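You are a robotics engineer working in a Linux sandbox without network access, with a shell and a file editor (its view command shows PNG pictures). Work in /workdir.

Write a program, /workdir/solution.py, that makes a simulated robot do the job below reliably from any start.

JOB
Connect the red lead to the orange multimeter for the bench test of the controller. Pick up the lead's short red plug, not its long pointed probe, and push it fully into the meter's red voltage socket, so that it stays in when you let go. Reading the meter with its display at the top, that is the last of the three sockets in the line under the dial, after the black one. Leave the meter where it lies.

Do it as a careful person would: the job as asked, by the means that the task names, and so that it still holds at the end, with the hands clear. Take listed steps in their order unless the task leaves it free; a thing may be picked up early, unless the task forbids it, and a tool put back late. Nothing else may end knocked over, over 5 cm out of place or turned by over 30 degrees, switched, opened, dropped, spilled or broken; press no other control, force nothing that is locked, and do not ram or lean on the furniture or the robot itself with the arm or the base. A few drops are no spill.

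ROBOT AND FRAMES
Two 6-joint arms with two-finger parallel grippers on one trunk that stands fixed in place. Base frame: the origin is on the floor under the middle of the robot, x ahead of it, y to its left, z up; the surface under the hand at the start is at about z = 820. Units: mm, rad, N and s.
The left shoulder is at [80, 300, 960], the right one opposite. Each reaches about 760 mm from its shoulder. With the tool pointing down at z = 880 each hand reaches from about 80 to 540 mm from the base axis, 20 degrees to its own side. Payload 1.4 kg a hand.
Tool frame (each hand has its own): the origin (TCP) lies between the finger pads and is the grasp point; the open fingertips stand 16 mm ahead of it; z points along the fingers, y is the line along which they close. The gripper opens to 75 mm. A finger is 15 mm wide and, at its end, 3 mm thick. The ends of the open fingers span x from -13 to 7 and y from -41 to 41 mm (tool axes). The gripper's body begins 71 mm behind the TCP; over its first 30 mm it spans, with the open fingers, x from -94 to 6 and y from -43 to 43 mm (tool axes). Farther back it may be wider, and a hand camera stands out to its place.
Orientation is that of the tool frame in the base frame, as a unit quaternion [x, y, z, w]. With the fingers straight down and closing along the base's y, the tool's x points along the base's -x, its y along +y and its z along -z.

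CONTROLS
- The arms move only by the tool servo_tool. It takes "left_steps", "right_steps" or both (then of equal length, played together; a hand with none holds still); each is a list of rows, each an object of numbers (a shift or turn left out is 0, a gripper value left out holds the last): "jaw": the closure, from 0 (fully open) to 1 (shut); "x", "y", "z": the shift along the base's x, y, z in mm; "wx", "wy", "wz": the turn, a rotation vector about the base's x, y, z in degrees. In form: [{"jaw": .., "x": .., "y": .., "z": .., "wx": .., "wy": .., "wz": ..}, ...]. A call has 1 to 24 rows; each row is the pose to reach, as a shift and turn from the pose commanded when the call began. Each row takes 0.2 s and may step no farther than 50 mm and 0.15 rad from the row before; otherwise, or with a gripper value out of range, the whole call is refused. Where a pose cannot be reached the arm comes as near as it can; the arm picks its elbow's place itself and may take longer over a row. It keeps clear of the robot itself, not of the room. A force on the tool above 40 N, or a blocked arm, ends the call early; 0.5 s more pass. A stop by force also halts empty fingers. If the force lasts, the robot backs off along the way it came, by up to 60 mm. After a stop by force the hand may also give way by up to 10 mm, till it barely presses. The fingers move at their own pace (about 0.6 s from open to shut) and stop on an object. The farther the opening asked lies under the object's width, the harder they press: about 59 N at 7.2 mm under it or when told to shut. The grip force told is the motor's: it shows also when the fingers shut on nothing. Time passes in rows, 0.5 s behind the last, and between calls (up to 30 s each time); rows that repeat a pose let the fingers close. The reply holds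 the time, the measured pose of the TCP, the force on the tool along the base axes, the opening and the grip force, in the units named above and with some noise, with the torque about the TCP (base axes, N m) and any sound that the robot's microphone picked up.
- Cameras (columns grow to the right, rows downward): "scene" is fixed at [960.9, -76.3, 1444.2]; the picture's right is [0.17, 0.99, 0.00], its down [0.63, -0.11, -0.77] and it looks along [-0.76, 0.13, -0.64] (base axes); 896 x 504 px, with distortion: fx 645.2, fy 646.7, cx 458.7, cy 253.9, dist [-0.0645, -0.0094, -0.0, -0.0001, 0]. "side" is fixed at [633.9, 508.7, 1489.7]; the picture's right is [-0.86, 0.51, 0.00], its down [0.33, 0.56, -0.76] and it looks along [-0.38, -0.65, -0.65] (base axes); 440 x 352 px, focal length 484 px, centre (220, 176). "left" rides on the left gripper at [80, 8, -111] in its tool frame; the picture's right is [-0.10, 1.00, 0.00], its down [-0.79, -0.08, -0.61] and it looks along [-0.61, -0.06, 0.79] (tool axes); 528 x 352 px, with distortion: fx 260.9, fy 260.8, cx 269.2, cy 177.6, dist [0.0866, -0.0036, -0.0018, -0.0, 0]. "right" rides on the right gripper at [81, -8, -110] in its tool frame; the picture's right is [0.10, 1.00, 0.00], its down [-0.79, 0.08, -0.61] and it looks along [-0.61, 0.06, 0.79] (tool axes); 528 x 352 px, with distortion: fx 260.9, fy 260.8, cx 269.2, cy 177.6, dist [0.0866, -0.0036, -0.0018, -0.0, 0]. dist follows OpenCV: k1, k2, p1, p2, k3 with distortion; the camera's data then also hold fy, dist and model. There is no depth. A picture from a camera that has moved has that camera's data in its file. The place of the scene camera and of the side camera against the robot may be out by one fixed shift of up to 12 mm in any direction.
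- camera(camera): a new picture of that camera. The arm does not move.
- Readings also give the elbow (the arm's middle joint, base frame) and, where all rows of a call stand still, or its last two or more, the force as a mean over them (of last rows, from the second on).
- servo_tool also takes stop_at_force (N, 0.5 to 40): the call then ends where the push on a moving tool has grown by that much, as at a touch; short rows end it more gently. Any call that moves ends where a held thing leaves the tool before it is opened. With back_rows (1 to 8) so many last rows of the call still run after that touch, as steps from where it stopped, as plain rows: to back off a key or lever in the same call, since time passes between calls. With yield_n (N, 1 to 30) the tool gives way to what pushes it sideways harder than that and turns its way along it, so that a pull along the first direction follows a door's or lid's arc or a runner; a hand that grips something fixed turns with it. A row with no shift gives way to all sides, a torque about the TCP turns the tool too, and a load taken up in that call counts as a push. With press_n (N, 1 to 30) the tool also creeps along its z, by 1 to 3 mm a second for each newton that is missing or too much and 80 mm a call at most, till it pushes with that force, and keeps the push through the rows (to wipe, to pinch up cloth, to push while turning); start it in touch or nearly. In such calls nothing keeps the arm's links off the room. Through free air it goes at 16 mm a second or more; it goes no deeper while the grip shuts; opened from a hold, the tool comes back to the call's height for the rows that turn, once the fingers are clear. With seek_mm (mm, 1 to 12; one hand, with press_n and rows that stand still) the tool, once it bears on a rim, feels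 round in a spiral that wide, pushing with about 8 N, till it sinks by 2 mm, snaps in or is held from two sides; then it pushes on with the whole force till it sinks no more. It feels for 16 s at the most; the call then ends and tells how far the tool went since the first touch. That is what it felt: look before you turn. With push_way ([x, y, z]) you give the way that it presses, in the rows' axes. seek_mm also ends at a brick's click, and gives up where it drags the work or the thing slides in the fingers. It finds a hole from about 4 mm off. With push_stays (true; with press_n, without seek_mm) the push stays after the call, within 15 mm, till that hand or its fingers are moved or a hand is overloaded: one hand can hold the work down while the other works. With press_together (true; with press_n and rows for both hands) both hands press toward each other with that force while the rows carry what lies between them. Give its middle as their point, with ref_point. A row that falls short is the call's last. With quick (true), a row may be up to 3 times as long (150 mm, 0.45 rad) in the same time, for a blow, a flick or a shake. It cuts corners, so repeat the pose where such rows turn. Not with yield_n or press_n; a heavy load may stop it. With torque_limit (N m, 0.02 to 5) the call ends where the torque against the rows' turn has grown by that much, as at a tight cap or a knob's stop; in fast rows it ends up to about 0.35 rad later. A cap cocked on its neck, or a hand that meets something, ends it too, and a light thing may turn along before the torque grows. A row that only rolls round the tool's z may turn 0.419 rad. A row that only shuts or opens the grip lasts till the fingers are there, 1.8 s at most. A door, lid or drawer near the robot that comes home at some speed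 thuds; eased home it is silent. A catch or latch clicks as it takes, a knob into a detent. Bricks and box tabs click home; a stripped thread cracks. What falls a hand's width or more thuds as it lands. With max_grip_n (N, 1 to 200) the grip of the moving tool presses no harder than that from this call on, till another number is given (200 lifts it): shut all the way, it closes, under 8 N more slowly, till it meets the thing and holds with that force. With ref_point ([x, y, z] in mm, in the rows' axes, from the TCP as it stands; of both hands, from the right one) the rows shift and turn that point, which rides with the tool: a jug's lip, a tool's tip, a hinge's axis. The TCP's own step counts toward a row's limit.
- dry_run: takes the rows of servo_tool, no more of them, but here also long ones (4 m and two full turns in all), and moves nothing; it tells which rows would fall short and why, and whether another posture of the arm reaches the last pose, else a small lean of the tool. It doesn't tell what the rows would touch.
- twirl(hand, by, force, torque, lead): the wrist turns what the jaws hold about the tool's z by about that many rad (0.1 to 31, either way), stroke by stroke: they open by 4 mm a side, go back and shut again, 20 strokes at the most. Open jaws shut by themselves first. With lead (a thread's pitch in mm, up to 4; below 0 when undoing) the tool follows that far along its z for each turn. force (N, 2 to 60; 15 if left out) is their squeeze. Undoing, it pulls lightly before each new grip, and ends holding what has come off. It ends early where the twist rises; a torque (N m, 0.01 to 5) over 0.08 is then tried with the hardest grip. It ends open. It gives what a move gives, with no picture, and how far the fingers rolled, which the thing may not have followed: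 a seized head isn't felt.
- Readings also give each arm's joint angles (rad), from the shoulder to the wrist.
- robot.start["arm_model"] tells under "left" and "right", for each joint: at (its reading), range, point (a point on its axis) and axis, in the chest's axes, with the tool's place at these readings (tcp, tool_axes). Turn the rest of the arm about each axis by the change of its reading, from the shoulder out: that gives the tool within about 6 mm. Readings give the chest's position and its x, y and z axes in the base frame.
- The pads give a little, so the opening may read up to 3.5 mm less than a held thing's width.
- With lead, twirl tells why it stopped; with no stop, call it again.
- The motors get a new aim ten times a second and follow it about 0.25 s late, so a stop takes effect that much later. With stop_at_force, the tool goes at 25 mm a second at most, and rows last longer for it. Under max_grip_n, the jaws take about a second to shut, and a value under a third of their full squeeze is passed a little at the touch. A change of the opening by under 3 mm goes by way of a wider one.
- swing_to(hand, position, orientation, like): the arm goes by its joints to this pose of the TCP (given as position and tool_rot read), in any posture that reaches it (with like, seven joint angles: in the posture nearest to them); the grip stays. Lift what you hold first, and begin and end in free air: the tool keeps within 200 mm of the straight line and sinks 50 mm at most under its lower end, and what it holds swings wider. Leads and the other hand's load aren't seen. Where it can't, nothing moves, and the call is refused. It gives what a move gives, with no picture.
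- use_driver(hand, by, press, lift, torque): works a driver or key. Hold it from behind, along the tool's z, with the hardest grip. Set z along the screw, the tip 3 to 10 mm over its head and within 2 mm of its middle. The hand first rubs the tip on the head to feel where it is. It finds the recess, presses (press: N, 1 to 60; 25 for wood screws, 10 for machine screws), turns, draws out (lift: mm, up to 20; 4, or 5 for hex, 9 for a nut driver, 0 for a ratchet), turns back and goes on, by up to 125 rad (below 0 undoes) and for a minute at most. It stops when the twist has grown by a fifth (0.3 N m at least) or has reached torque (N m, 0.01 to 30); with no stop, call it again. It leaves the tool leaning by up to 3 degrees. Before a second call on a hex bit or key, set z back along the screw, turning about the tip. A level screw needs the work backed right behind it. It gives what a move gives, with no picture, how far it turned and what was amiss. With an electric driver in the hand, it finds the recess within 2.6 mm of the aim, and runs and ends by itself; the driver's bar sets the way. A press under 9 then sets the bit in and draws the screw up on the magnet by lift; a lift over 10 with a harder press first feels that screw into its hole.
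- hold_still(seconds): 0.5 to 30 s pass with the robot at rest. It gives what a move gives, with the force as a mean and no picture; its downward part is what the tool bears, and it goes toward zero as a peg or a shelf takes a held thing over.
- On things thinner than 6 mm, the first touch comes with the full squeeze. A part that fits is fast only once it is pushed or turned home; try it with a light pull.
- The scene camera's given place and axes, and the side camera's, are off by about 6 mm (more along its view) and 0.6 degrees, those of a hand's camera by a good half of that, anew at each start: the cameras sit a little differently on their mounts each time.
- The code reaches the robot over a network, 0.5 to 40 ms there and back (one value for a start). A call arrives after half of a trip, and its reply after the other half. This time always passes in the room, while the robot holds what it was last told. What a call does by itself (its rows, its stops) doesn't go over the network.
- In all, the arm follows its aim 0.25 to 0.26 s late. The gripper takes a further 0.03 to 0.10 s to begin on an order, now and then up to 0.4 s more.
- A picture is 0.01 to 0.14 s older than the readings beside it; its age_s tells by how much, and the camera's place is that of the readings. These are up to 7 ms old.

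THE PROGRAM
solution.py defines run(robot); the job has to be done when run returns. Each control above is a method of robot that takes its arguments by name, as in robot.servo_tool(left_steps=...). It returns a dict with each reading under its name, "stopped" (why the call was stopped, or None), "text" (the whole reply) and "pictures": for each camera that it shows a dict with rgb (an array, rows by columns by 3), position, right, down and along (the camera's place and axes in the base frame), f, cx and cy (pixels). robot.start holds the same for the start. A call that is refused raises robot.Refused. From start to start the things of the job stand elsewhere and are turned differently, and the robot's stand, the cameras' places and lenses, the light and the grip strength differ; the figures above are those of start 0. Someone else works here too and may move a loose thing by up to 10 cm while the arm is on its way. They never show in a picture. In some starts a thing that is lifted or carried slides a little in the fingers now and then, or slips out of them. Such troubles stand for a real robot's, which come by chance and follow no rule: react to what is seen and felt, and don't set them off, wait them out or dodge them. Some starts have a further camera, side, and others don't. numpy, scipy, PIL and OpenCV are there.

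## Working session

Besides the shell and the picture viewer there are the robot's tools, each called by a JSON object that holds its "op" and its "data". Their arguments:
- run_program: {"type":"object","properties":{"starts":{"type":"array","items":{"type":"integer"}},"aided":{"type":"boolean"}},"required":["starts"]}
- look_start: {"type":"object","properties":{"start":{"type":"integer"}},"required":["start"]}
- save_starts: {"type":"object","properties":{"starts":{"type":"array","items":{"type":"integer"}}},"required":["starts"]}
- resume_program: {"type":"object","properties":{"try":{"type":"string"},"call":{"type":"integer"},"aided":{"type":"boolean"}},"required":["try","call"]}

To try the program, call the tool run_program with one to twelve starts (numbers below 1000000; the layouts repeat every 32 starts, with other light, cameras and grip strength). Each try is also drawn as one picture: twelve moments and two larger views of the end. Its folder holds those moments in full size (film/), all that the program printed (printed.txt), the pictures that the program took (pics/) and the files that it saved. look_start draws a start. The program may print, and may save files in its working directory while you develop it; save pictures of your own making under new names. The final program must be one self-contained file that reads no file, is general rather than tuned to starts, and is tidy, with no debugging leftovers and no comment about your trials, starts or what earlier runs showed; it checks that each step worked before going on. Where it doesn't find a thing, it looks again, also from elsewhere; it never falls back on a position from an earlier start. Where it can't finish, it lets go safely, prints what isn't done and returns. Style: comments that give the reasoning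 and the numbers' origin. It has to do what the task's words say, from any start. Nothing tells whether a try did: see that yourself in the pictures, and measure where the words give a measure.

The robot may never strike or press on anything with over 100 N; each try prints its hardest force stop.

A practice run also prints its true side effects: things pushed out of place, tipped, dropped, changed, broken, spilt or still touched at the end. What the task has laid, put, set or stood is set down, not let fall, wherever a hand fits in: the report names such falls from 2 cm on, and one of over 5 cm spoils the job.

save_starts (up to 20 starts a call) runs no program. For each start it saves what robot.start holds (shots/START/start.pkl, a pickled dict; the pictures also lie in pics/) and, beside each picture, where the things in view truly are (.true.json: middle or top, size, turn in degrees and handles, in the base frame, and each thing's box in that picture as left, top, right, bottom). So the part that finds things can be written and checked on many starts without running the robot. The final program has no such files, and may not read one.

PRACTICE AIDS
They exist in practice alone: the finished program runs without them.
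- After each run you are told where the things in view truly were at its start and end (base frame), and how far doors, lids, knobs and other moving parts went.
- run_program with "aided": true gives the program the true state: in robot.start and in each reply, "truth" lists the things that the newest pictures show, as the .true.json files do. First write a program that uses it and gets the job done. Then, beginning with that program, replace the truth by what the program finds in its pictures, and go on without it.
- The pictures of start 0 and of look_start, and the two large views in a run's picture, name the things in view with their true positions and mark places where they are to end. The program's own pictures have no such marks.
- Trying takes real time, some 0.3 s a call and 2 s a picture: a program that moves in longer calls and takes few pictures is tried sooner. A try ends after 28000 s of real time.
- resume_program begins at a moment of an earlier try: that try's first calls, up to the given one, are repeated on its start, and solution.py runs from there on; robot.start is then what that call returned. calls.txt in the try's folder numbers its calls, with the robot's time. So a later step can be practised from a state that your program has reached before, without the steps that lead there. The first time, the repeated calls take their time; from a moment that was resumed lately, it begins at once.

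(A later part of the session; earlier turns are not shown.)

```bash
cd /workdir; cat src/a_geom.py src/b_meter.py
```

```text
"""Plug the red test lead into the V socket of the orange multimeter.

The meter is found by laying a drawing of its face over the pictures, the plug by the outline
of its red body.  The arm's readings are some millimetres and degrees out, so each picture of
the hand camera also corrects a model of the arm.  Units are mm, rad and N.
"""
import cv2
import numpy as np
from scipy.spatial.transform import Rotation

UP = np.array([0., 0., 1.])
TABLE_Z = 820.                  # given; a few mm of error are taken up by the arm's model


class Trouble(Exception):
    """A step did not work; the text says what was seen or felt."""


# ---------------------------------------------------------------- geometry

def unit(v):
    return v / np.linalg.norm(v, axis=-1, keepdims=True)


def skew(v):
    return np.array([[0., -v[2], v[1]], [v[2], 0., -v[0]], [-v[1], v[0], 0.]])


def turn(axis, angle):
    k = skew(axis)
    return np.eye(3) + np.sin(angle) * k + (1 - np.cos(angle)) * k @ k


def from_rotvec(w):
    return Rotation.from_rotvec(w).as_matrix()


def rotvec(rot):
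    return Rotation.from_matrix(rot).as_rotvec()


def tool_rot(heading, lean):
    """Fingers closing level and pointing down, leaning by `lean` toward the compass `heading`."""
    return turn(UP, heading) @ turn([0, 1, 0], -lean) @ np.diag([-1., 1., -1.])


class Chain:
    """Forward and inverse kinematics of one arm, from the robot's own arm model."""

    def __init__(self, start, side):
        model = start['arm_model'][side]
        chest, origin = np.array(start['chest axes'], float).T, np.array(start['chest position'])
        self.joints = [i for i, a in enumerate(model['axis']) if np.linalg.norm(a) > .5]
        self.home = np.array(model['at'])[self.joints]
        self.limits = np.array(model['range'])[self.joints]
        self.points = np.array(model['point'])[self.joints] @ chest.T + origin
        self.axes = unit(np.array(model['axis'])[self.joints] @ chest.T)
        self.tcp = chest @ model['tcp'] + origin
        self.rot = Rotation.from_matrix(chest @ np.array(model['tool_axes']).T).as_matrix()

    def forward(self, q):
        """The tool's place and rotation, and their Jacobian."""
        rot, shift, points, axes = np.eye(3), np.zeros(3), [], []
        for axis, point, angle in zip(self.axes, self.points, q - self.home):
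            points.append(rot @ point + shift)
            axes.append(rot @ axis)
            step = turn(axis, angle)
            shift, rot = shift + rot @ (point - step @ point), rot @ step
        p, axes = rot @ self.tcp + shift, np.array(axes)
        return p, rot @ self.rot, np.vstack([np.cross(axes, p - points).T, axes.T])

    def inverse(self, p, rot, margin=0.):
        """Joint angles for a pose that keep `margin` from the joints' limits, or None."""
        q = self.home.copy()
        weight = np.array([1, 1, 1, 200, 200, 200])         # a turn counts at a 200 mm lever
        for _ in range(25):
            at, has, jac = self.forward(q)
            error, jac = weight * np.r_[p - at, rotvec(rot @ has.T)], jac * weight[:, None]
            if np.linalg.norm(error) < .02:
                return q
            step = np.linalg.solve(jac.T @ jac + 4 * np.eye(6), jac.T @ error)
            q = np.clip(q + step * min(1, .4 / np.abs(step).max()),
                        self.limits[:, 0] + margin, self.limits[:, 1] - margin)
        return None

    def bearing(self, p):
        """The compass heading from the shoulder to p."""
        return np.arctan2(p[1] - self.points[0][1], p[0] - self.points[0][0])


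def blur(image, sigma):
    return cv2.GaussianBlur(image, (0, 0), sigma)


def sample(image, uv):
    uv = uv.astype(np.float32)
    return cv2.remap(image, uv[..., 0], uv[..., 1], cv2.INTER_LINEAR)


class View:
    """A picture with its camera: place p, axes rot (right, down, along) and lens."""

    def __init__(self, picture):
        self.rgb = picture['rgb'].astype(np.float32)
        self.p = np.array(picture['position'], float)
        axes = np.array([picture['right'], picture['down'], picture['along']], float).T
        self.rot = Rotation.from_matrix(axes).as_matrix()
        self.f = np.array([picture['f'], picture.get('fy', picture['f'])], float)
        self.centre = np.array([picture['cx'], picture['cy']], float)
        self.dist = np.array(picture.get('dist', np.zeros(5)), float)
        self.size = np.array(self.rgb.shape[1::-1])
        # R - 2G + B is near zero for grey, wood and orange alike and large for red plastic.
        # Its median over the picture is the camera's tint.
        self.light = self.rgb.sum(-1) + 30
        red = self.rgb @ np.array([1, -2, 1], np.float32)
        self.red = red - np.median(red / self.light) * self.light

    def local(self, points):
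        return (np.asarray(points, float) - self.p) @ self.rot

    def pixel(self, local):
        depth = np.maximum(local[..., 2], 1e-3)
        x, y = local[..., 0] / depth, local[..., 1] / depth
        r2 = np.minimum(x * x + y * y, 3)                   # the lens model folds back farther out
        k1, k2, p1, p2, k3 = self.dist
        gain = 1 + r2 * (k1 + r2 * (k2 + r2 * k3))
        return np.stack([x * gain + 2 * p1 * x * y + p2 * (r2 + 2 * x * x),
                         y * gain + p1 * (r2 + 2 * y * y) + 2 * p2 * x * y], -1) * self.f + self.centre

    def project(self, points):
        return self.pixel(self.local(points))

    def ray(self, uv):
        """Directions of pixels in the camera's axes, scaled to depth 1."""
        uv = np.asarray(uv, float)
        lens = np.array([[self.f[0], 0, self.centre[0]], [0, self.f[1], self.centre[1]], [0, 0, 1]])
        flat = cv2.undistortPointsIter(uv.reshape(-1, 1, 2), lens, self.dist, None, None, (3, 30, 1e-8))
        return np.concatenate([flat.reshape(uv.shape), np.ones(uv.shape[:-1] + (1,))], -1)

    def on_level(self, uv, z):
        way = self.ray(uv) @ self.rot.T
        return self.p + way * ((z - self.p[2]) / np.minimum(way[..., 2], -1e-3))[..., None]

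    def shows(self, uv, border=0):
        return np.all((uv >= border) & (uv <= self.size - 1 - border), axis=-1)


# ---------------------------------------------------------------- the meter

# The meter's own frame: origin in the middle of its face, y toward the display, z up.
# All figures are measured on pictures of the meter.
FACE_Z = TABLE_Z + 32
CASE = np.array([37., 67.])             # half width and half length
DIAL = np.array([0., -7.4])
SOCKET = np.array([19.25, -46.65, 0.])  # "V OHM", the last of 10A, COM and V OHM
WHITE, GREY, PINK, GREEN = (190, 190, 190), (165, 165, 165), (175, 100, 92), (125, 175, 145)
PRINT = [('Durravane', -23.2, 3.6, 54.2, 58.4, WHITE),      # text, left, right, bottom, top
         ('DM', 7.0, 15.1, 54.3, 58.3, WHITE), ('40', 16.9, 23.0, 54.2, 58.3, WHITE),
         ('OFF', -5.4, 5.6, 15.2, 19.3, PINK), ('200V', -24.3, -13.8, 6.8, 10.2, WHITE),
         ('OHM', 15.9, 26.2, 3.3, 6.9, WHITE), ('20V', -29.6, -19.3, -13.9, -9.3, WHITE),
         ('DC', -28.1, -22.7, -29.1, -26.1, WHITE), ('VOLTS', -21.7, -9.1, -29.1, -26.1, WHITE),
         ('CONTINUITY', 6.3, 28.5, -29.1, -26.1, GREEN),
         ('10A', -24.7, -16.6, -39.0, -35.5, WHITE), ('COM', -7.9, 2.5, -38.9, -35.4, WHITE),
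         ('V', 11.5, 14.5, -39.0, -35.5, WHITE), ('OHM', 15.9, 26.2, -38.9, -35.5, WHITE),
         ('600', -17.8, -11.3, -58.5, -55.2, GREY), ('V', -10.3, -7.5, -58.5, -55.2, GREY),
         ('MAX', -6.2, 2.2, -58.5, -55.2, GREY), ('FUSED', 4.4, 17.7, -58.5, -55.2, GREY)]
FACE_PX, FACE_HALF = 4, (36, 68)        # the drawing's pixels per mm, and its half size in mm


def draw_face():
    k = 3 * FACE_PX                     # drawn three times too fine, for smooth edges
    image = np.full((2 * FACE_HALF[1] * k, 2 * FACE_HALF[0] * k, 3), (215, 135, 30), np.float32)

    def at(x, y):
        return int(round((x + FACE_HALF[0]) * k - .5)), int(round((FACE_HALF[1] - y) * k - .5))

    cv2.rectangle(image, at(-30.5, 61.5), at(30.5, -61.5), (62, 62, 64), -1)        # panel
    cv2.rectangle(image, at(-23.7, 48.8), at(23.7, 29.6), (115, 125, 105), -1)      # display
    cv2.rectangle(image, at(-26.7, -32.6), at(26.7, -34.2), (165, 115, 110), -1)    # rule
    cv2.circle(image, at(*DIAL), int(17 * k), (45, 45, 46), -1)
    cv2.circle(image, at(*DIAL), int(17.6 * k), WHITE, int(.8 * k))
    for angle in np.radians(np.arange(0, 360, 15)):
        way = np.array([np.cos(angle), np.sin(angle)])
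        cv2.line(image, at(*(DIAL + 17.8 * way)), at(*(DIAL + 20.2 * way)), WHITE, int(.8 * k))
    for x, colour in ((-SOCKET[0], (135, 50, 45)), (0, (42, 42, 44)), (SOCKET[0], (135, 50, 45))):
        cv2.circle(image, at(x, SOCKET[1]), int(4.7 * k), colour, -1)
        cv2.circle(image, at(x, SOCKET[1]), int(2.4 * k), (25, 15, 12), -1)
    for text, left, right, bottom, top, colour in PRINT:
        ink = np.zeros((80, 900), np.uint8)
        cv2.putText(ink, text, (10, 60), cv2.FONT_HERSHEY_SIMPLEX, 2, 255, 9)
        x, y, w, h = cv2.boundingRect(ink)
        (u0, v0), (u1, v1) = at(left, top), at(right, bottom)
        ink = cv2.resize(ink[y:y + h, x:x + w], (u1 - u0, v1 - v0), interpolation=cv2.INTER_AREA)
        image[v0:v1, u0:u1] += ink[..., None] / 255 * (np.array(colour) - image[v0:v1, u0:u1])
    return cv2.resize(image, None, fx=1 / 3, fy=1 / 3, interpolation=cv2.INTER_AREA)


FACE = draw_face()


def meter_frame(meter):
    """Origin and axes of the meter's frame, from its (x, y, yaw)."""
    return np.array([meter[0], meter[1], FACE_Z]), turn(UP, meter[2])


def socket_of(meter):
    origin, axes = meter_frame(meter)
    return origin + axes @ SOCKET


def gap_to_meter(meter, points):
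    """How far points lie from the meter's case, seen from above; 0 over it."""
    origin, axes = meter_frame(meter)
    local = ((np.asarray(points) - origin) @ axes)[..., :2]
    return np.linalg.norm(np.maximum(np.abs(local) - CASE, 0), axis=-1)


def search_face(view, middle, reach):
    """The likeliest (x, y, yaw) of the meter within `reach` of `middle`, best first.

    The picture is redrawn as seen from straight above and compared with the drawing, turned
    in steps of 6 degrees.  Only detail of a few mm is kept, which makes light and tint matter little.
    """
    def detail(image):
        return cv2.resize(blur(image, 1.2) - blur(image, 6), None, fx=.5, fy=.5, interpolation=cv2.INTER_AREA)

    half = int(reach + 75)
    x, y = np.meshgrid(np.arange(-half, half + 1.), np.arange(half, -half - 1., -1))
    uv = view.project(np.stack([x + middle[0], y + middle[1], np.full_like(x, FACE_Z)], -1))
    above = detail(sample(blur(view.rgb, .6), np.clip(uv, 0, view.size - 1)))
    above += np.random.default_rng(0).normal(0, 2, above.shape).astype(np.float32)  # blank areas score 0
    pattern = detail(cv2.resize(FACE, None, fx=1 / FACE_PX, fy=1 / FACE_PX,
                                interpolation=cv2.INTER_AREA))[2:-2, 2:-2]
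    n, found = above.shape[0], []
    c = (n - 1) / 2
    for degrees in range(0, 360, 6):
        turned = cv2.warpAffine(above, cv2.getRotationMatrix2D((c, c), -degrees, 1), (n, n),
                                borderMode=cv2.BORDER_REFLECT)
        _, score, _, (u, v) = cv2.minMaxLoc(cv2.matchTemplate(turned, pattern, cv2.TM_CCOEFF_NORMED))
        offset = 2 * np.array([u + (pattern.shape[1] - 1) / 2 - c, c - v - (pattern.shape[0] - 1) / 2, 0])
        place = middle[:2] + (turn(UP, np.radians(degrees)) @ offset)[:2]
        found.append((score, np.r_[place, np.radians(degrees)]))
    distinct = []
    for _, meter in sorted(found, key=lambda f: -f[0]):
        if all(np.linalg.norm(meter[:2] - m[:2]) > 20 or np.cos(meter[2] - m[2]) < .9 for m in distinct):
            distinct.append(meter)
    return distinct[:3]


def fit_face(view, meter):
    """Refine the meter's pose in the camera's axes by matching the drawing, coarse to fine.

    Returns its origin, its axes, a score (about 0.9 in full view, over 0.5 when partly hidden,
    under 0.4 when wrong) and the covariance of the pose; or None if too little is in the picture.
    Patches that don't look like the drawing, such as fingers and leads, get no weight.
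    """
    origin, axes = meter_frame(meter)
    t, rot = t0, rot0 = view.local(origin), view.rot.T @ axes
    corners = np.array([[x, y, 0.] for x in (-32, 32) for y in (-62, 62)]) @ rot.T + t
    if corners[:, 2].max() < 40 or (rot.T @ t)[2] > -10:
        return None
    uv = view.pixel(np.maximum(corners, [-np.inf, -np.inf, 20]))
    (u0, v0), (u1, v1) = np.clip([uv.min(0) - 14, uv.max(0) + 14], 0, view.size).astype(int)
    if u1 - u0 < 25 or v1 - v0 < 20:
        return None
    image = view.rgb[v0:v1, u0:u1]
    rays = view.ray(np.stack(np.meshgrid(np.arange(u0, u1), np.arange(v0, v1)), -1)).astype(np.float32)
    fine_rays = cv2.resize(rays, None, fx=3, fy=3, interpolation=cv2.INTER_LINEAR)
    focal = view.f[0]
    drawing = blur(FACE, max(.3, FACE_PX * np.linalg.norm(t) / focal / 6))
    prior = np.repeat([10., .07], 3) ** -2                  # the first guess is this good (mm, rad)

    def hit(directions):
        eye, way = (-rot.T @ t).astype(np.float32), directions @ rot.astype(np.float32)
        slope = -way[..., :2] / np.minimum(way[..., 2:], -1e-3)
        return eye[:2] + slope * eye[2], slope, -eye[2] / np.minimum(way[..., 2], -1e-3)

    for sigma in (2.5, 1.4, .7):
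        window = 2 * sigma + 2
        for _ in range(5):
            texel = (hit(fine_rays)[0] * [1, -1] + FACE_HALF) * FACE_PX - .5
            drawn = cv2.resize(sample(drawing, texel), (u1 - u0, v1 - v0), interpolation=cv2.INTER_AREA)
            xy, slope, depth = hit(rays)
            # Only the flat print counts: not the display, nor the dial and what it hides.
            flat = np.all(np.abs(xy) < [29.6, 60], -1) & ~np.all(np.abs(xy - [0, 39.2]) < [21, 7], -1)
            for height, radii in ((0, (16, 16)), (3, (16, 16)), (5, (4.5, 16)), (8, (4.5, 16))):
                flat &= np.linalg.norm((xy - height * slope - DIAL) / radii, axis=-1) > 1
            if flat.sum() < 150:
                return None
            mask = flat.astype(np.float32)

            def band(a, inner):
                near, far = (blur(a * mask[..., None], s) / (blur(mask, s)[..., None] + 1e-4)
                             for s in (inner, window))
                return (near - far) * mask[..., None]

            seen, want = band(image, sigma), band(drawn, np.hypot(sigma, .6))
            sw, ss, ww = (blur((a * b).sum(-1), window) for a, b in ((seen, want), (seen, seen), (want, want)))
            alike = sw / np.sqrt((ss + 8) * (ww + 8))
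            weight = (np.clip(alike, .1 if sigma > 2 else 0, 1) ** (2 if sigma > 1 else 4)
                      * cv2.erode(mask, np.ones((3, 3))) / (ss + .15 * ss[flat].mean() + 8) / (4 * sigma ** 2 + 1))
            scaled = want * np.sqrt((ss + 8) / (ww + 8))[..., None]
            used = weight > 0
            gy, gx = (g[used] for g in np.gradient((seen + scaled) / 2, axis=(0, 1)))
            points = rays[used] * depth[used][:, None]
            x, y, z = points.T[..., None]
            pull = np.stack([gx, gy, -(gx * x + gy * y) / z], -1) * (focal / z)[..., None]
            jac = np.concatenate([pull, np.cross((points - t)[:, None], pull)], -1).reshape(-1, 6)
            weighted = jac.T * np.repeat(weight[used], 3)
            info = weighted @ jac + np.diag(prior)
            step = np.linalg.solve(info, prior * np.r_[t0 - t, rotvec(rot0 @ rot.T)]
                                   - weighted @ (seen - scaled)[used].ravel())
            t, rot = t + step[:3], from_rotvec(step[3:]) @ rot
            if np.abs(step[:3]).max() < .1 * sigma and np.abs(step[3:]).max() < .002 * sigma:
                break
    contrast = (want * want).sum(-1)
    return t, rot, float((np.clip(alike, 0, 1) * contrast).sum() / contrast.sum()), np.linalg.inv(info)
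```

```bash
cd /workdir; cat src/c_plug.py
```

```text
# ---------------------------------------------------------------- the plug

# The plug is a red cylinder on a metal pin; the lead leaves its side near the top.
BODY_RADIUS, BODY_LENGTH, PIN_LENGTH = 4.55, 13.7, 8.15
TO_TIP = BODY_LENGTH / 2 + PIN_LENGTH   # from the body's middle, which is "the plug's place"
STANDING_Z = TABLE_Z + TO_TIP
SEATED = 8.3                            # the plug's place above the meter's face when it is home
UPRIGHT, ASKEW = .1, .35                # how much it may lean when it stands free, or against something


def plug_outline(view, centre, axis):
    """Pixels round the body's outline and their outward normals; centre and axis in camera axes.

    Rows 0-6 are the top end, 7-13 the end with the pin, the rest the two sides.
    """
    sight = unit(centre)
    across = unit(np.cross(axis, sight))
    along = np.cross(sight, across)                         # the axis as it appears
    depthwise = np.cross(axis, across)
    depthwise = depthwise * np.sign(depthwise @ along + 1e-9)
    arc = np.radians(np.linspace(40, 140, 7))[:, None]
    rim = BODY_LENGTH / 2 * axis + BODY_RADIUS * (np.cos(arc) * across + np.sin(arc) * depthwise)
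    rim_normal = unit(np.cos(arc) * (depthwise @ along) * across + np.sin(arc) * along)
    side = np.linspace(-.4, .4, 7)[:, None] * BODY_LENGTH * axis + BODY_RADIUS * across
    side_normal = np.tile(across, (7, 1))
    points = centre + np.vstack([rim, -rim, side, -side])
    uv = view.pixel(points)
    return uv, view.pixel(points + np.vstack([rim_normal, -rim_normal, side_normal, -side_normal])) - uv


def red_edges(view, uv, normals):
    """Where red ends along each normal, in mm from uv, and how surely (0 to 1)."""
    steps = np.arange(-3.5, 3.51, .25)
    line = uv[:, None] + steps[:, None] * normals[:, None]
    red, light = sample(view.red, line), sample(view.light, line)
    # A camera's blur spreads an edge over some 3 pixels.
    k = int(np.clip(round(1.6 / np.linalg.norm(normals, axis=1).mean() / .25), 3, 7))
    drop = red[:, :-2 * k] - red[:, 2 * k:]
    best = (drop * (1 - (steps[k:-k] / 5) ** 2)).argmax(1)
    rows = np.arange(len(uv))
    inside, outside = red[rows, best], red[rows, best + 2 * k]
    through = red[rows[:, None], best[:, None] + np.arange(2 * k + 1)]
    filled = np.clip((through - outside[:, None]) / np.maximum(inside - outside, 1)[:, None], 0, 1)
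    edge = steps[best] + .25 * (filled.sum(1) - .5)
    # Red plastic has R - 2G + B of 0.15 to 0.5 of its brightness, other things under 0.06.
    sure = (np.clip((inside / np.maximum(light[rows, best], 1) - .06) / .06, 0, 1)
            * np.clip(2 - 4 * outside / np.maximum(inside, 1), 0, 1))
    return edge, sure * view.shows(uv, 3)


def fit_plug(view, centre, axis, slack):
    """Fit the body's outline to the picture; centre and axis in camera axes.

    `slack` is how far the guess may be out in depth (mm) and tilt (rad).  Returns centre, axis, a
    score (the share of the outline that is found, if all within it is red) and the centre's covariance.
    """
    sight = unit(centre)
    across = unit(np.cross(axis, sight))
    frame = np.array([across, np.cross(sight, across), sight]).T
    prior = np.array([10, 10, slack[0], slack[1], slack[1]]) ** -2.

    def posed(x):
        return centre + frame @ x[:3], from_rotvec(x[3] * sight + x[4] * across) @ axis

    def outline(x):
        return plug_outline(view, *posed(x))

    x = np.zeros(5)
    for spread in (2., 1.5, 1., .7, .5):
        uv, normals = outline(x)
        edge, sure = red_edges(view, uv, normals)
        per_px = normals / (normals ** 2).sum(1, keepdims=True)
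        jac = np.array([((outline(x + d)[0] - uv) * per_px).sum(1) / .01 for d in .01 * np.eye(5)]).T
        noise = .6 * np.linalg.norm(per_px, axis=1)         # 0.6 px, as neighbours err alike
        weight = sure / (1 + (edge / spread) ** 2) ** 2 / noise ** 2
        weight[:7] *= .1                                    # the top mirrors the room and runs into the lead
        info = jac.T * weight @ jac + np.diag(prior)
        x = x + np.linalg.solve(info, jac.T @ (weight * edge) - prior * x)
    uv, normals = outline(x)
    edge, sure = red_edges(view, uv, normals)
    inner = uv.mean(0) + np.array([.2, .45, .7])[:, None, None] * (uv - uv.mean(0))
    filled = np.clip((sample(view.red, inner) / np.maximum(sample(view.light, inner), 1) - .05) / .06, 0, 1)
    score = np.mean(sure * np.exp(-(edge / .9) ** 2)) * filled.mean() ** 3
    return (*posed(x), score, frame @ np.linalg.inv(info)[:3, :3] @ frame.T)


def red_spots(view, z):
    """Places at height z where the picture is red over a patch as thick as the plug."""
    share = blur(view.red / view.light, 1.)
    depth = cv2.distanceTransform((share > np.maximum(.08, .45 * cv2.dilate(share, np.ones((7, 7)))))
                                  .astype(np.uint8), cv2.DIST_L2, 5)
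    depth = blur(depth, 1.)
    v, u = np.nonzero((depth >= cv2.dilate(depth, np.ones((5, 5)))) & (depth > 1))
    if not len(u):
        return []
    places = view.on_level(np.c_[u, v], z)
    radius = depth[v, u] * view.local(places)[:, 2] / view.f[0]
    return places[(radius > 2.4) & (radius < 8)]


def search_plug(view, middle, reach, z, tilt=UPRIGHT):
    """(score, place) of all that looks like the plug, standing at height z, best first."""
    found = []
    for place in red_spots(view, z):
        if np.linalg.norm((place - middle)[:2]) < reach:
            for offset in (0, -4.5, 4.5):                   # the spot may be anywhere along the body
                guess = view.local(place + offset * UP)
                centre, _, score, _ = fit_plug(view, guess, view.rot[2], (.03 * guess[2], tilt))
                found.append((score, view.on_level(view.pixel(centre), z)))
    distinct = []
    for score, place in sorted(found, key=lambda f: -f[0]):
        if all(np.linalg.norm(place - p) > 8 for _, p in distinct):
            distinct.append((score, place))
    return distinct


def plug_slide(view, centre, axis):
    """How far a pinched plug has slid toward its pin (mm), or None; centre and axis in camera axes.

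    The fingers hide its sides and its top mirrors the room.  The step from the red body to the
    bare pin shows the same against any background.
    """
    across = unit(np.cross(axis, centre))
    rim = centre - BODY_LENGTH / 2 * axis + BODY_RADIUS * np.cross(axis, across)    # nearest the camera
    steps = np.arange(-18, 15, .25)
    uv = view.pixel(rim - steps[:, None, None] * axis + np.array([-.8, 0, .8])[:, None] * across)
    red, light = sample(view.red, uv).mean(1), sample(view.light, uv).mean(1)
    share = red / light
    for k in range(32, len(steps) - 12):                    # the first end that has 8 mm of body before it
        body = np.median(share[k - 32:k - 4])
        if body > .12 and share[k] < body / 2 and share[k + 4:k + 12].mean() < body / 3:
            break
    else:
        return None
    inside, outside = red[k - 12:k - 6].mean(), red[k + 6:k + 12].mean()
    return steps[k - 8] + .25 * (np.clip((red[k - 8:k + 9] - outside) / max(inside - outside, 1), 0, 1).sum() - .5)


def lead_in_the_way(sightings, heading, opening):
    """How much (0 to 1) of the lead stands where open fingers with that heading come down.

    A point beside the plug's top belongs to the lead only if every picture is red there;
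    loops that lie on the table fall elsewhere in each.  Sightings are (view, plug's place).
    """
    x, y, z = np.meshgrid(np.arange(-9, 9.1, 1.5), opening / 2 + np.array([-3., 0, 3]), [0., 2, 4, 6])
    grid = np.stack([np.r_[x, x], np.r_[y, -y], np.r_[z, z]], -1).reshape(-1, 3) @ turn(UP, heading).T
    red = np.ones(len(grid))
    for view, place in sightings:
        uv = view.project(place + grid)[None]
        red = np.minimum(red, np.clip((sample(view.red / view.light, uv)[0] - .05) / .06, 0, 1))
    return min(1., red.sum() / 8)       # a lead that crosses the space fills some 8 points
```

```bash
cd /workdir; cat src/d_arm.py
```

```text
# ---------------------------------------------------------------- the arm

# A joint stops about this far short of its command (rad), from the shoulder to the wrist.
FRICTION = np.array([4, 12, 5, 5, 4, 5]) * 1e-3
STIFFNESS = np.array([80, 80, 80, 10, 10, 10]) * 1e3    # N mm/rad, from the joints' lag under load
OFFSET = .03                            # a reading's error; six of these make the 2 to 6 degrees given
TIP_CORNER = np.array([5.5, 1.7, 16.])  # a fingertip as its camera sees it: tool axes, y from the pad
TIP_SHAPE = np.array([(-2, 0), (-3.3, 2), (-3.8, 4), (-5.9, 16), (-5.9, 30), (25, 30), (2, 0)])  # px
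CLEAR_Z = FACE_Z + 55                   # at this height the TCP passes over all on the table


def find_fingertips(view, guesses):
    """Pixels of the two dark fingertips near the guesses, or None."""
    grey = blur(view.rgb[..., 0], .5)
    c, s = unit(guesses[1] - guesses[0])
    tips = []
    for mirror, guess in zip((-1, 1), guesses):
        shape = (TIP_SHAPE * [mirror, 1]) @ np.array([[c, s], [-s, c]]) + [16, 7]
        pattern = np.ones((25 * 8, 33 * 8), np.float32)
        cv2.fillPoly(pattern, [np.round(shape * 8 + 3.5).astype(np.int32)], 0)
        pattern = blur(cv2.resize(pattern, None, fx=1 / 8, fy=1 / 8, interpolation=cv2.INTER_AREA), .8)
        u0, v0 = np.round(guess).astype(int) - [16 + 22, 7 + 22]
        match = cv2.matchTemplate(grey[v0:v0 + 25 + 44, u0:u0 + 33 + 44], pattern, cv2.TM_CCOEFF_NORMED)
        v, u = np.array(np.unravel_index(match[1:-1, 1:-1].argmax(), (43, 43))) + 1
        if match[v, u] < .9:
            return None
        between = [.5 * (a - c_) / min(a - 2 * b + c_, -1e-9)
                   for a, b, c_ in (match[v, u - 1:u + 2], match[v - 1:v + 2, u])]
        tips.append(np.array([u0 + u + 16, v0 + v + 7]) + between)
    return np.array(tips)


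class Arm:
    """One arm, with a Kalman filter for what its readings don't tell.

    The filter's state is: the joints' offsets (0-5), the camera's shift and turn on its mount
    (6-11), the meter's x, y and yaw (12-14) and the place of the plug on the table (15-17).
    """

    def __init__(self, robot, side):
        self.robot, self.side, self.reply = robot, side, robot.start
        self.chain = Chain(robot.start, side)
        view = View(robot.start['pictures'][side])
        p, rot = self.read_pose()
        self.cam_p, self.cam_rot = rot.T @ (view.p - p), rot.T @ view.rot
        self.offsets, self.meter, self.plug = np.zeros(6), np.zeros(3), np.zeros(3)
        self.cov = np.diag(np.r_[[OFFSET] * 6, 3, 3, 7, [.008] * 3, [1] * 6] ** 2)
        self.plug_tilt = UPRIGHT
        self.command = self.q_seen = self.joints()
        self.rest = p + 80 * UP, rot
        self.jaw, self.heard, self.tip_looks = 0., '', 0
        self.see_fingers(view)

    # -- readings

    def read(self, name):
        return self.reply[f'{self.side}_{name}']

    def read_pose(self):
        return np.array(self.read('position'), float), Rotation.from_quat(self.read('tool_rot')).as_matrix()

    def joints(self):
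        """The joint readings, which are rounded, refined by the finer reading of the TCP."""
        q = np.array(self.read('joint angles'))[self.chain.joints]
        p, _, jac = self.chain.forward(q)
        jac = jac[:3] / .1
        return q + np.linalg.solve(jac.T @ jac + np.eye(6) / .0005 ** 2, jac.T @ (self.read_pose()[0] - p) / .1)

    def pose(self):
        """Where the tool truly is, by the best knowledge."""
        return self.chain.forward(self.joints() + self.offsets)[:2]

    # -- looking

    def look(self):
        view = View(self.robot.camera(camera=self.side)['pictures'][self.side])
        # The offsets drift as the joints move: by their play at first, then with the posture.
        q = self.joints()
        moved, self.q_seen = np.abs(q - self.q_seen), q
        drift = np.minimum(moved, [.004, .002, .002, .002, .002, .002]) + .004 * moved + .0003
        self.cov[:6, :6] += np.diag(drift ** 2)
        if self.tip_looks < 3 and self.jaw == 0:
            self.see_fingers(view)
        return self.place(view)

    def place(self, view):
        p, rot = self.pose()
        view.p, view.rot = p + rot @ self.cam_p, rot @ self.cam_rot
        return view

    def correct(self, view, jac, error, noise):
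        gain = self.cov @ jac.T @ np.linalg.inv(jac @ self.cov @ jac.T + noise)
        x = gain @ error
        self.cov = (np.eye(18) - gain @ jac) @ self.cov
        self.offsets, self.meter, self.plug = self.offsets + x[:6], self.meter + x[12:15], self.plug + x[15:]
        self.cam_p, self.cam_rot = self.cam_p + self.cam_rot @ x[6:9], self.cam_rot @ from_rotvec(x[9:12])
        self.place(view)

    def forget(self, first, spread):
        """Start some states of the filter afresh."""
        part = slice(first, first + len(spread))
        self.cov[part], self.cov[:, part] = 0, 0
        self.cov[part, part] = np.diag(np.square(spread))

    def forget_offsets(self):
        """No picture tells a turn of everything about the shoulder, so in time the offsets wander."""
        self.offsets = np.zeros(6)
        self.forget(0, [OFFSET] * 6)

    def point_jacobian(self, view, point):
        """How a fixed point and fixed axes shift and turn in the camera's axes with the state."""
        p, _, arm = self.chain.forward(self.joints() + self.offsets)
        jac = np.zeros((6, 18))
        jac[:3, :6] = -view.rot.T @ (arm[:3] - skew(point - p) @ arm[3:])
        jac[3:, :6] = -view.rot.T @ arm[3:]
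        jac[:3, 6:12] = np.c_[-np.eye(3), skew(view.local(point))]
        jac[3:, 9:12] = -np.eye(3)
        return jac

    def see_fingers(self, view):
        """The fingertips in the picture tell how the camera sits on the hand."""
        corner = TIP_CORNER + [0, self.read('width') / 2, 0]
        local = (np.array([corner * [1, -1, 1], corner]) - self.cam_p) @ self.cam_rot
        tips = find_fingertips(view, view.pixel(local))
        if tips is None:
            return
        jac = np.zeros((4, 18))
        for k, (x, y, z) in enumerate(local):
            lens = view.f[0] / z * np.array([[1, 0, -x / z], [0, 1, -y / z]])
            jac[2 * k:2 * k + 2, 6:12] = lens @ np.c_[-np.eye(3), skew(local[k])]
        self.correct(view, jac, (tips - view.pixel(local)).ravel(), np.eye(4) * .5 ** 2)
        self.tip_looks += 1

    def use_face(self, view, fit):
        """Take a fit of the meter's face into the filter, if it is a good one."""
        if fit is None or fit[2] < .45 or fit[3][2, 2] > 3 ** 2:
            return False
        t, rot, _, noise = fit
        origin, axes = meter_frame(self.meter)
        jac = self.point_jacobian(view, origin)
        jac[:3, 12:14], jac[3:, 14] = view.rot.T[:, :2], view.rot[2]
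        error = np.r_[t - view.local(origin), rotvec(rot @ (view.rot.T @ axes).T)]
        noise = noise + np.diag(np.repeat([.1, .001], 3) ** 2)
        if error @ np.linalg.solve(jac @ self.cov @ jac.T + noise, error) > 40:     # it has been shifted
            self.forget(12, (10, 10, .2))
        self.correct(view, jac, error, noise)
        return True

    def track_meter(self, view):
        return self.use_face(view, fit_face(view, self.meter))

    def search_meter(self, view, middle, reach):
        for guess in search_face(view, middle, reach):
            fit = fit_face(view, guess)
            if fit is not None and fit[2] > .55 and fit[3][2, 2] < 3 ** 2:
                self.meter = guess
                self.forget(12, (100, 100, 1))
                return self.use_face(view, fit)
        return False

    def follow_meter(self, view):
        """Find the meter where it was, or as far off as someone may have moved it."""
        return self.track_meter(view) or self.search_meter(view, self.meter, 130)

    def spot_plug(self, view, middle, reach, z):
        found = search_plug(view, middle, reach, z, self.plug_tilt)
        if self.plug_tilt == UPRIGHT:
            return found
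        # A red socket has the outline of a plug that leans toward the camera.
        origin, axes = meter_frame(self.meter)
        sockets = origin + np.array([SOCKET, SOCKET * [-1, 1, 1]]) @ axes.T
        return [(score, place) for score, place in found
                if np.linalg.norm(view.on_level(view.project(place), FACE_Z) - sockets, axis=1).min() > 4]

    def track_plug(self, view, least_score, reach=20):
        """Find the standing plug near where it is expected, and take that into the filter."""
        found = self.spot_plug(view, self.plug, reach, self.plug[2])
        if not found:
            return False
        guess = unit(view.local(found[0][1])) * np.linalg.norm(view.local(self.plug))
        centre, _, score, noise = fit_plug(view, guess, view.rot[2], (.03 * guess[2], self.plug_tilt))
        if score < least_score:
            return False
        jac = self.point_jacobian(view, self.plug)[:3]
        jac[:, 15:] = view.rot.T
        error = centre - view.local(self.plug)
        # A poor fit may be some mm out, and the blurred outline's size tells distance to 6 % only.
        noise = noise + max(.2, 6 * (.7 - score)) ** 2 * np.eye(3) + .06 ** 2 * np.outer(centre, centre)
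        if error @ np.linalg.solve(jac @ self.cov @ jac.T + noise, error) > 25:     # it has been shifted
            self.forget(15, (10, 10, 1))
        self.correct(view, jac, error, noise)
        return True

    # -- moving

    def play(self, path):
        """Send joint commands as rows of the tool servo; returns why they ended early, or None."""
        for first in range(0, len(path), 24):
            p0, rot0, _ = self.chain.forward(self.command)
            rows = []
            for q in path[first:first + 24]:
                p, rot, _ = self.chain.forward(q)
                values = np.r_[p - p0, np.degrees(rotvec(rot @ rot0.T)), self.jaw]
                rows.append(dict(zip(('x', 'y', 'z', 'wx', 'wy', 'wz', 'jaw'), map(float, values))))
            self.reply = self.robot.servo_tool(**{f'{self.side}_steps': rows})
            self.command = q
            lines = self.reply['text'].splitlines()
            self.heard += ''.join(line for line in lines if line.startswith('heard'))
            why = self.reply['stopped'] or next((line for line in lines if 'as far as the arm can' in line), None)
            if why:
                self.command = self.joints()                # the robot's own command restarts there too
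                return why
        return None

    def line(self, start, goal, speed):
        """Commands along a straight line of the joints, at `speed` mm/s at the most, and a rest."""
        poses = [self.chain.forward(q) for q in np.linspace(start, goal, 9)]
        rows = 8 * max(max(np.linalg.norm(a[0] - b[0]) / (.2 * speed), np.linalg.norm(rotvec(a[1] @ b[1].T)) / .12)
                       for a, b in zip(poses, poses[1:]))
        return [*np.linspace(start, goal, int(rows) + 2)[1:], goal]

    def reaches(self, p, rot, bend=.25):
        """Whether the pose is in reach with the elbow bent; a straight elbow can't be steered."""
        q = self.chain.inverse(p, rot, .06)
        return q is not None and q[2] > bend

    def move(self, p, rot, speed=170):
        """Go to a true pose through free air."""
        goal = self.chain.inverse(p, rot)
        if goal is None:
            raise Trouble(f'the {self.side} arm does not reach {np.round(p)}')
        goal = goal - self.offsets
        goal = goal + .85 * FRICTION * np.clip((goal - self.joints()) / .004, -1, 1)
        why = self.play(self.line(self.command, goal, speed))
        if why or np.linalg.norm(self.pose()[0] - p) > 35:
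            raise Trouble(f'the {self.side} arm was held up on its way ({why or "it lags behind"})')

    def nudge(self, shift):
        """Shift the TCP by a few mm with the elbow and the wrist alone.

        The shoulder's two joints stick and have play; what the tool turns by this is about a degree.
        """
        step = np.zeros(6)
        step[2:5] = np.linalg.solve(self.chain.forward(self.command)[2][:3, 2:5], shift)
        self.play([self.command + step])

    def miss(self, point, target):
        """From a point of the tool (tool axes) to a target."""
        p, rot = self.pose()
        return target - p - rot @ point

    def settle(self, point, target, tries=8):
        """Bring a point of the tool onto a target, in steps too small to make the joints jump."""
        for _ in range(tries):
            error = self.miss(point, target)
            if np.linalg.norm(error[:2]) < .5 and abs(error[2]) < .9:
                break
            self.nudge(np.clip(.7 * error, -2, 2))

    def push(self, point, force):
        """Press straight down with a point of the tool that is in touch, and let up again.

        A command that merely lies deeper would make the soft wrist buckle and the point skid.
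        So each joint is sent on by what its share of the load will bend it.
        """
        def pressing(load):
            q = self.joints()
            _, rot, jac = self.chain.forward(q + self.offsets)
            return np.clip(q - load * (jac[:3] - skew(rot @ point) @ jac[3:])[2] / STIFFNESS, *self.chain.limits.T)

        self.play(self.line(self.command, pressing(5), 50))
        # Up and down again in one call: one that ends far from its command counts as blocked.
        hard, light = pressing(force), pressing(5)
        self.play([*np.linspace(self.command, hard, 13)[1:], *[hard] * 4, *np.linspace(hard, light, 9)[1:]])
        self.play(self.line(self.command, pressing(0), 100))

    def grip(self, opening):
        self.jaw = 1 - opening / 75
        self.play([self.command] * 4)

    def rise(self, z=CLEAR_Z):
        p, rot = self.pose()
        if p[2] < z - 5:
            lifted = np.r_[p[:2], z]
            while not self.reaches(lifted, rot) and np.linalg.norm(lifted[:2] - p[:2]) < 60:
                lifted = lifted - 5 * turn(UP, self.chain.bearing(p))[:, 0]     # reach shrinks with height
            self.move(lifted, rot, 100)

    def park(self):
        self.rise(CLEAR_Z + 30)                             # a plugged lead arches over the meter
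        self.move(*self.rest)

    def look_at(self, target, distance, swing=0.):
        """Take a picture of a place from as steeply above as the arm reaches, or return None."""
        sight = self.cam_p + self.cam_rot @ unit(np.array([0, -.28, 1])) * distance  # clear of the fingers
        for lean in np.radians(np.arange(0, 56, 5)):
            rot = tool_rot(self.chain.bearing(target) + swing, lean)
            p = target - rot @ sight
            p[2] = max(p[2], CLEAR_Z)
            if self.reaches(p, rot, .6):
                self.rise()
                self.move(p, rot)
                return self.look()
        return None
```

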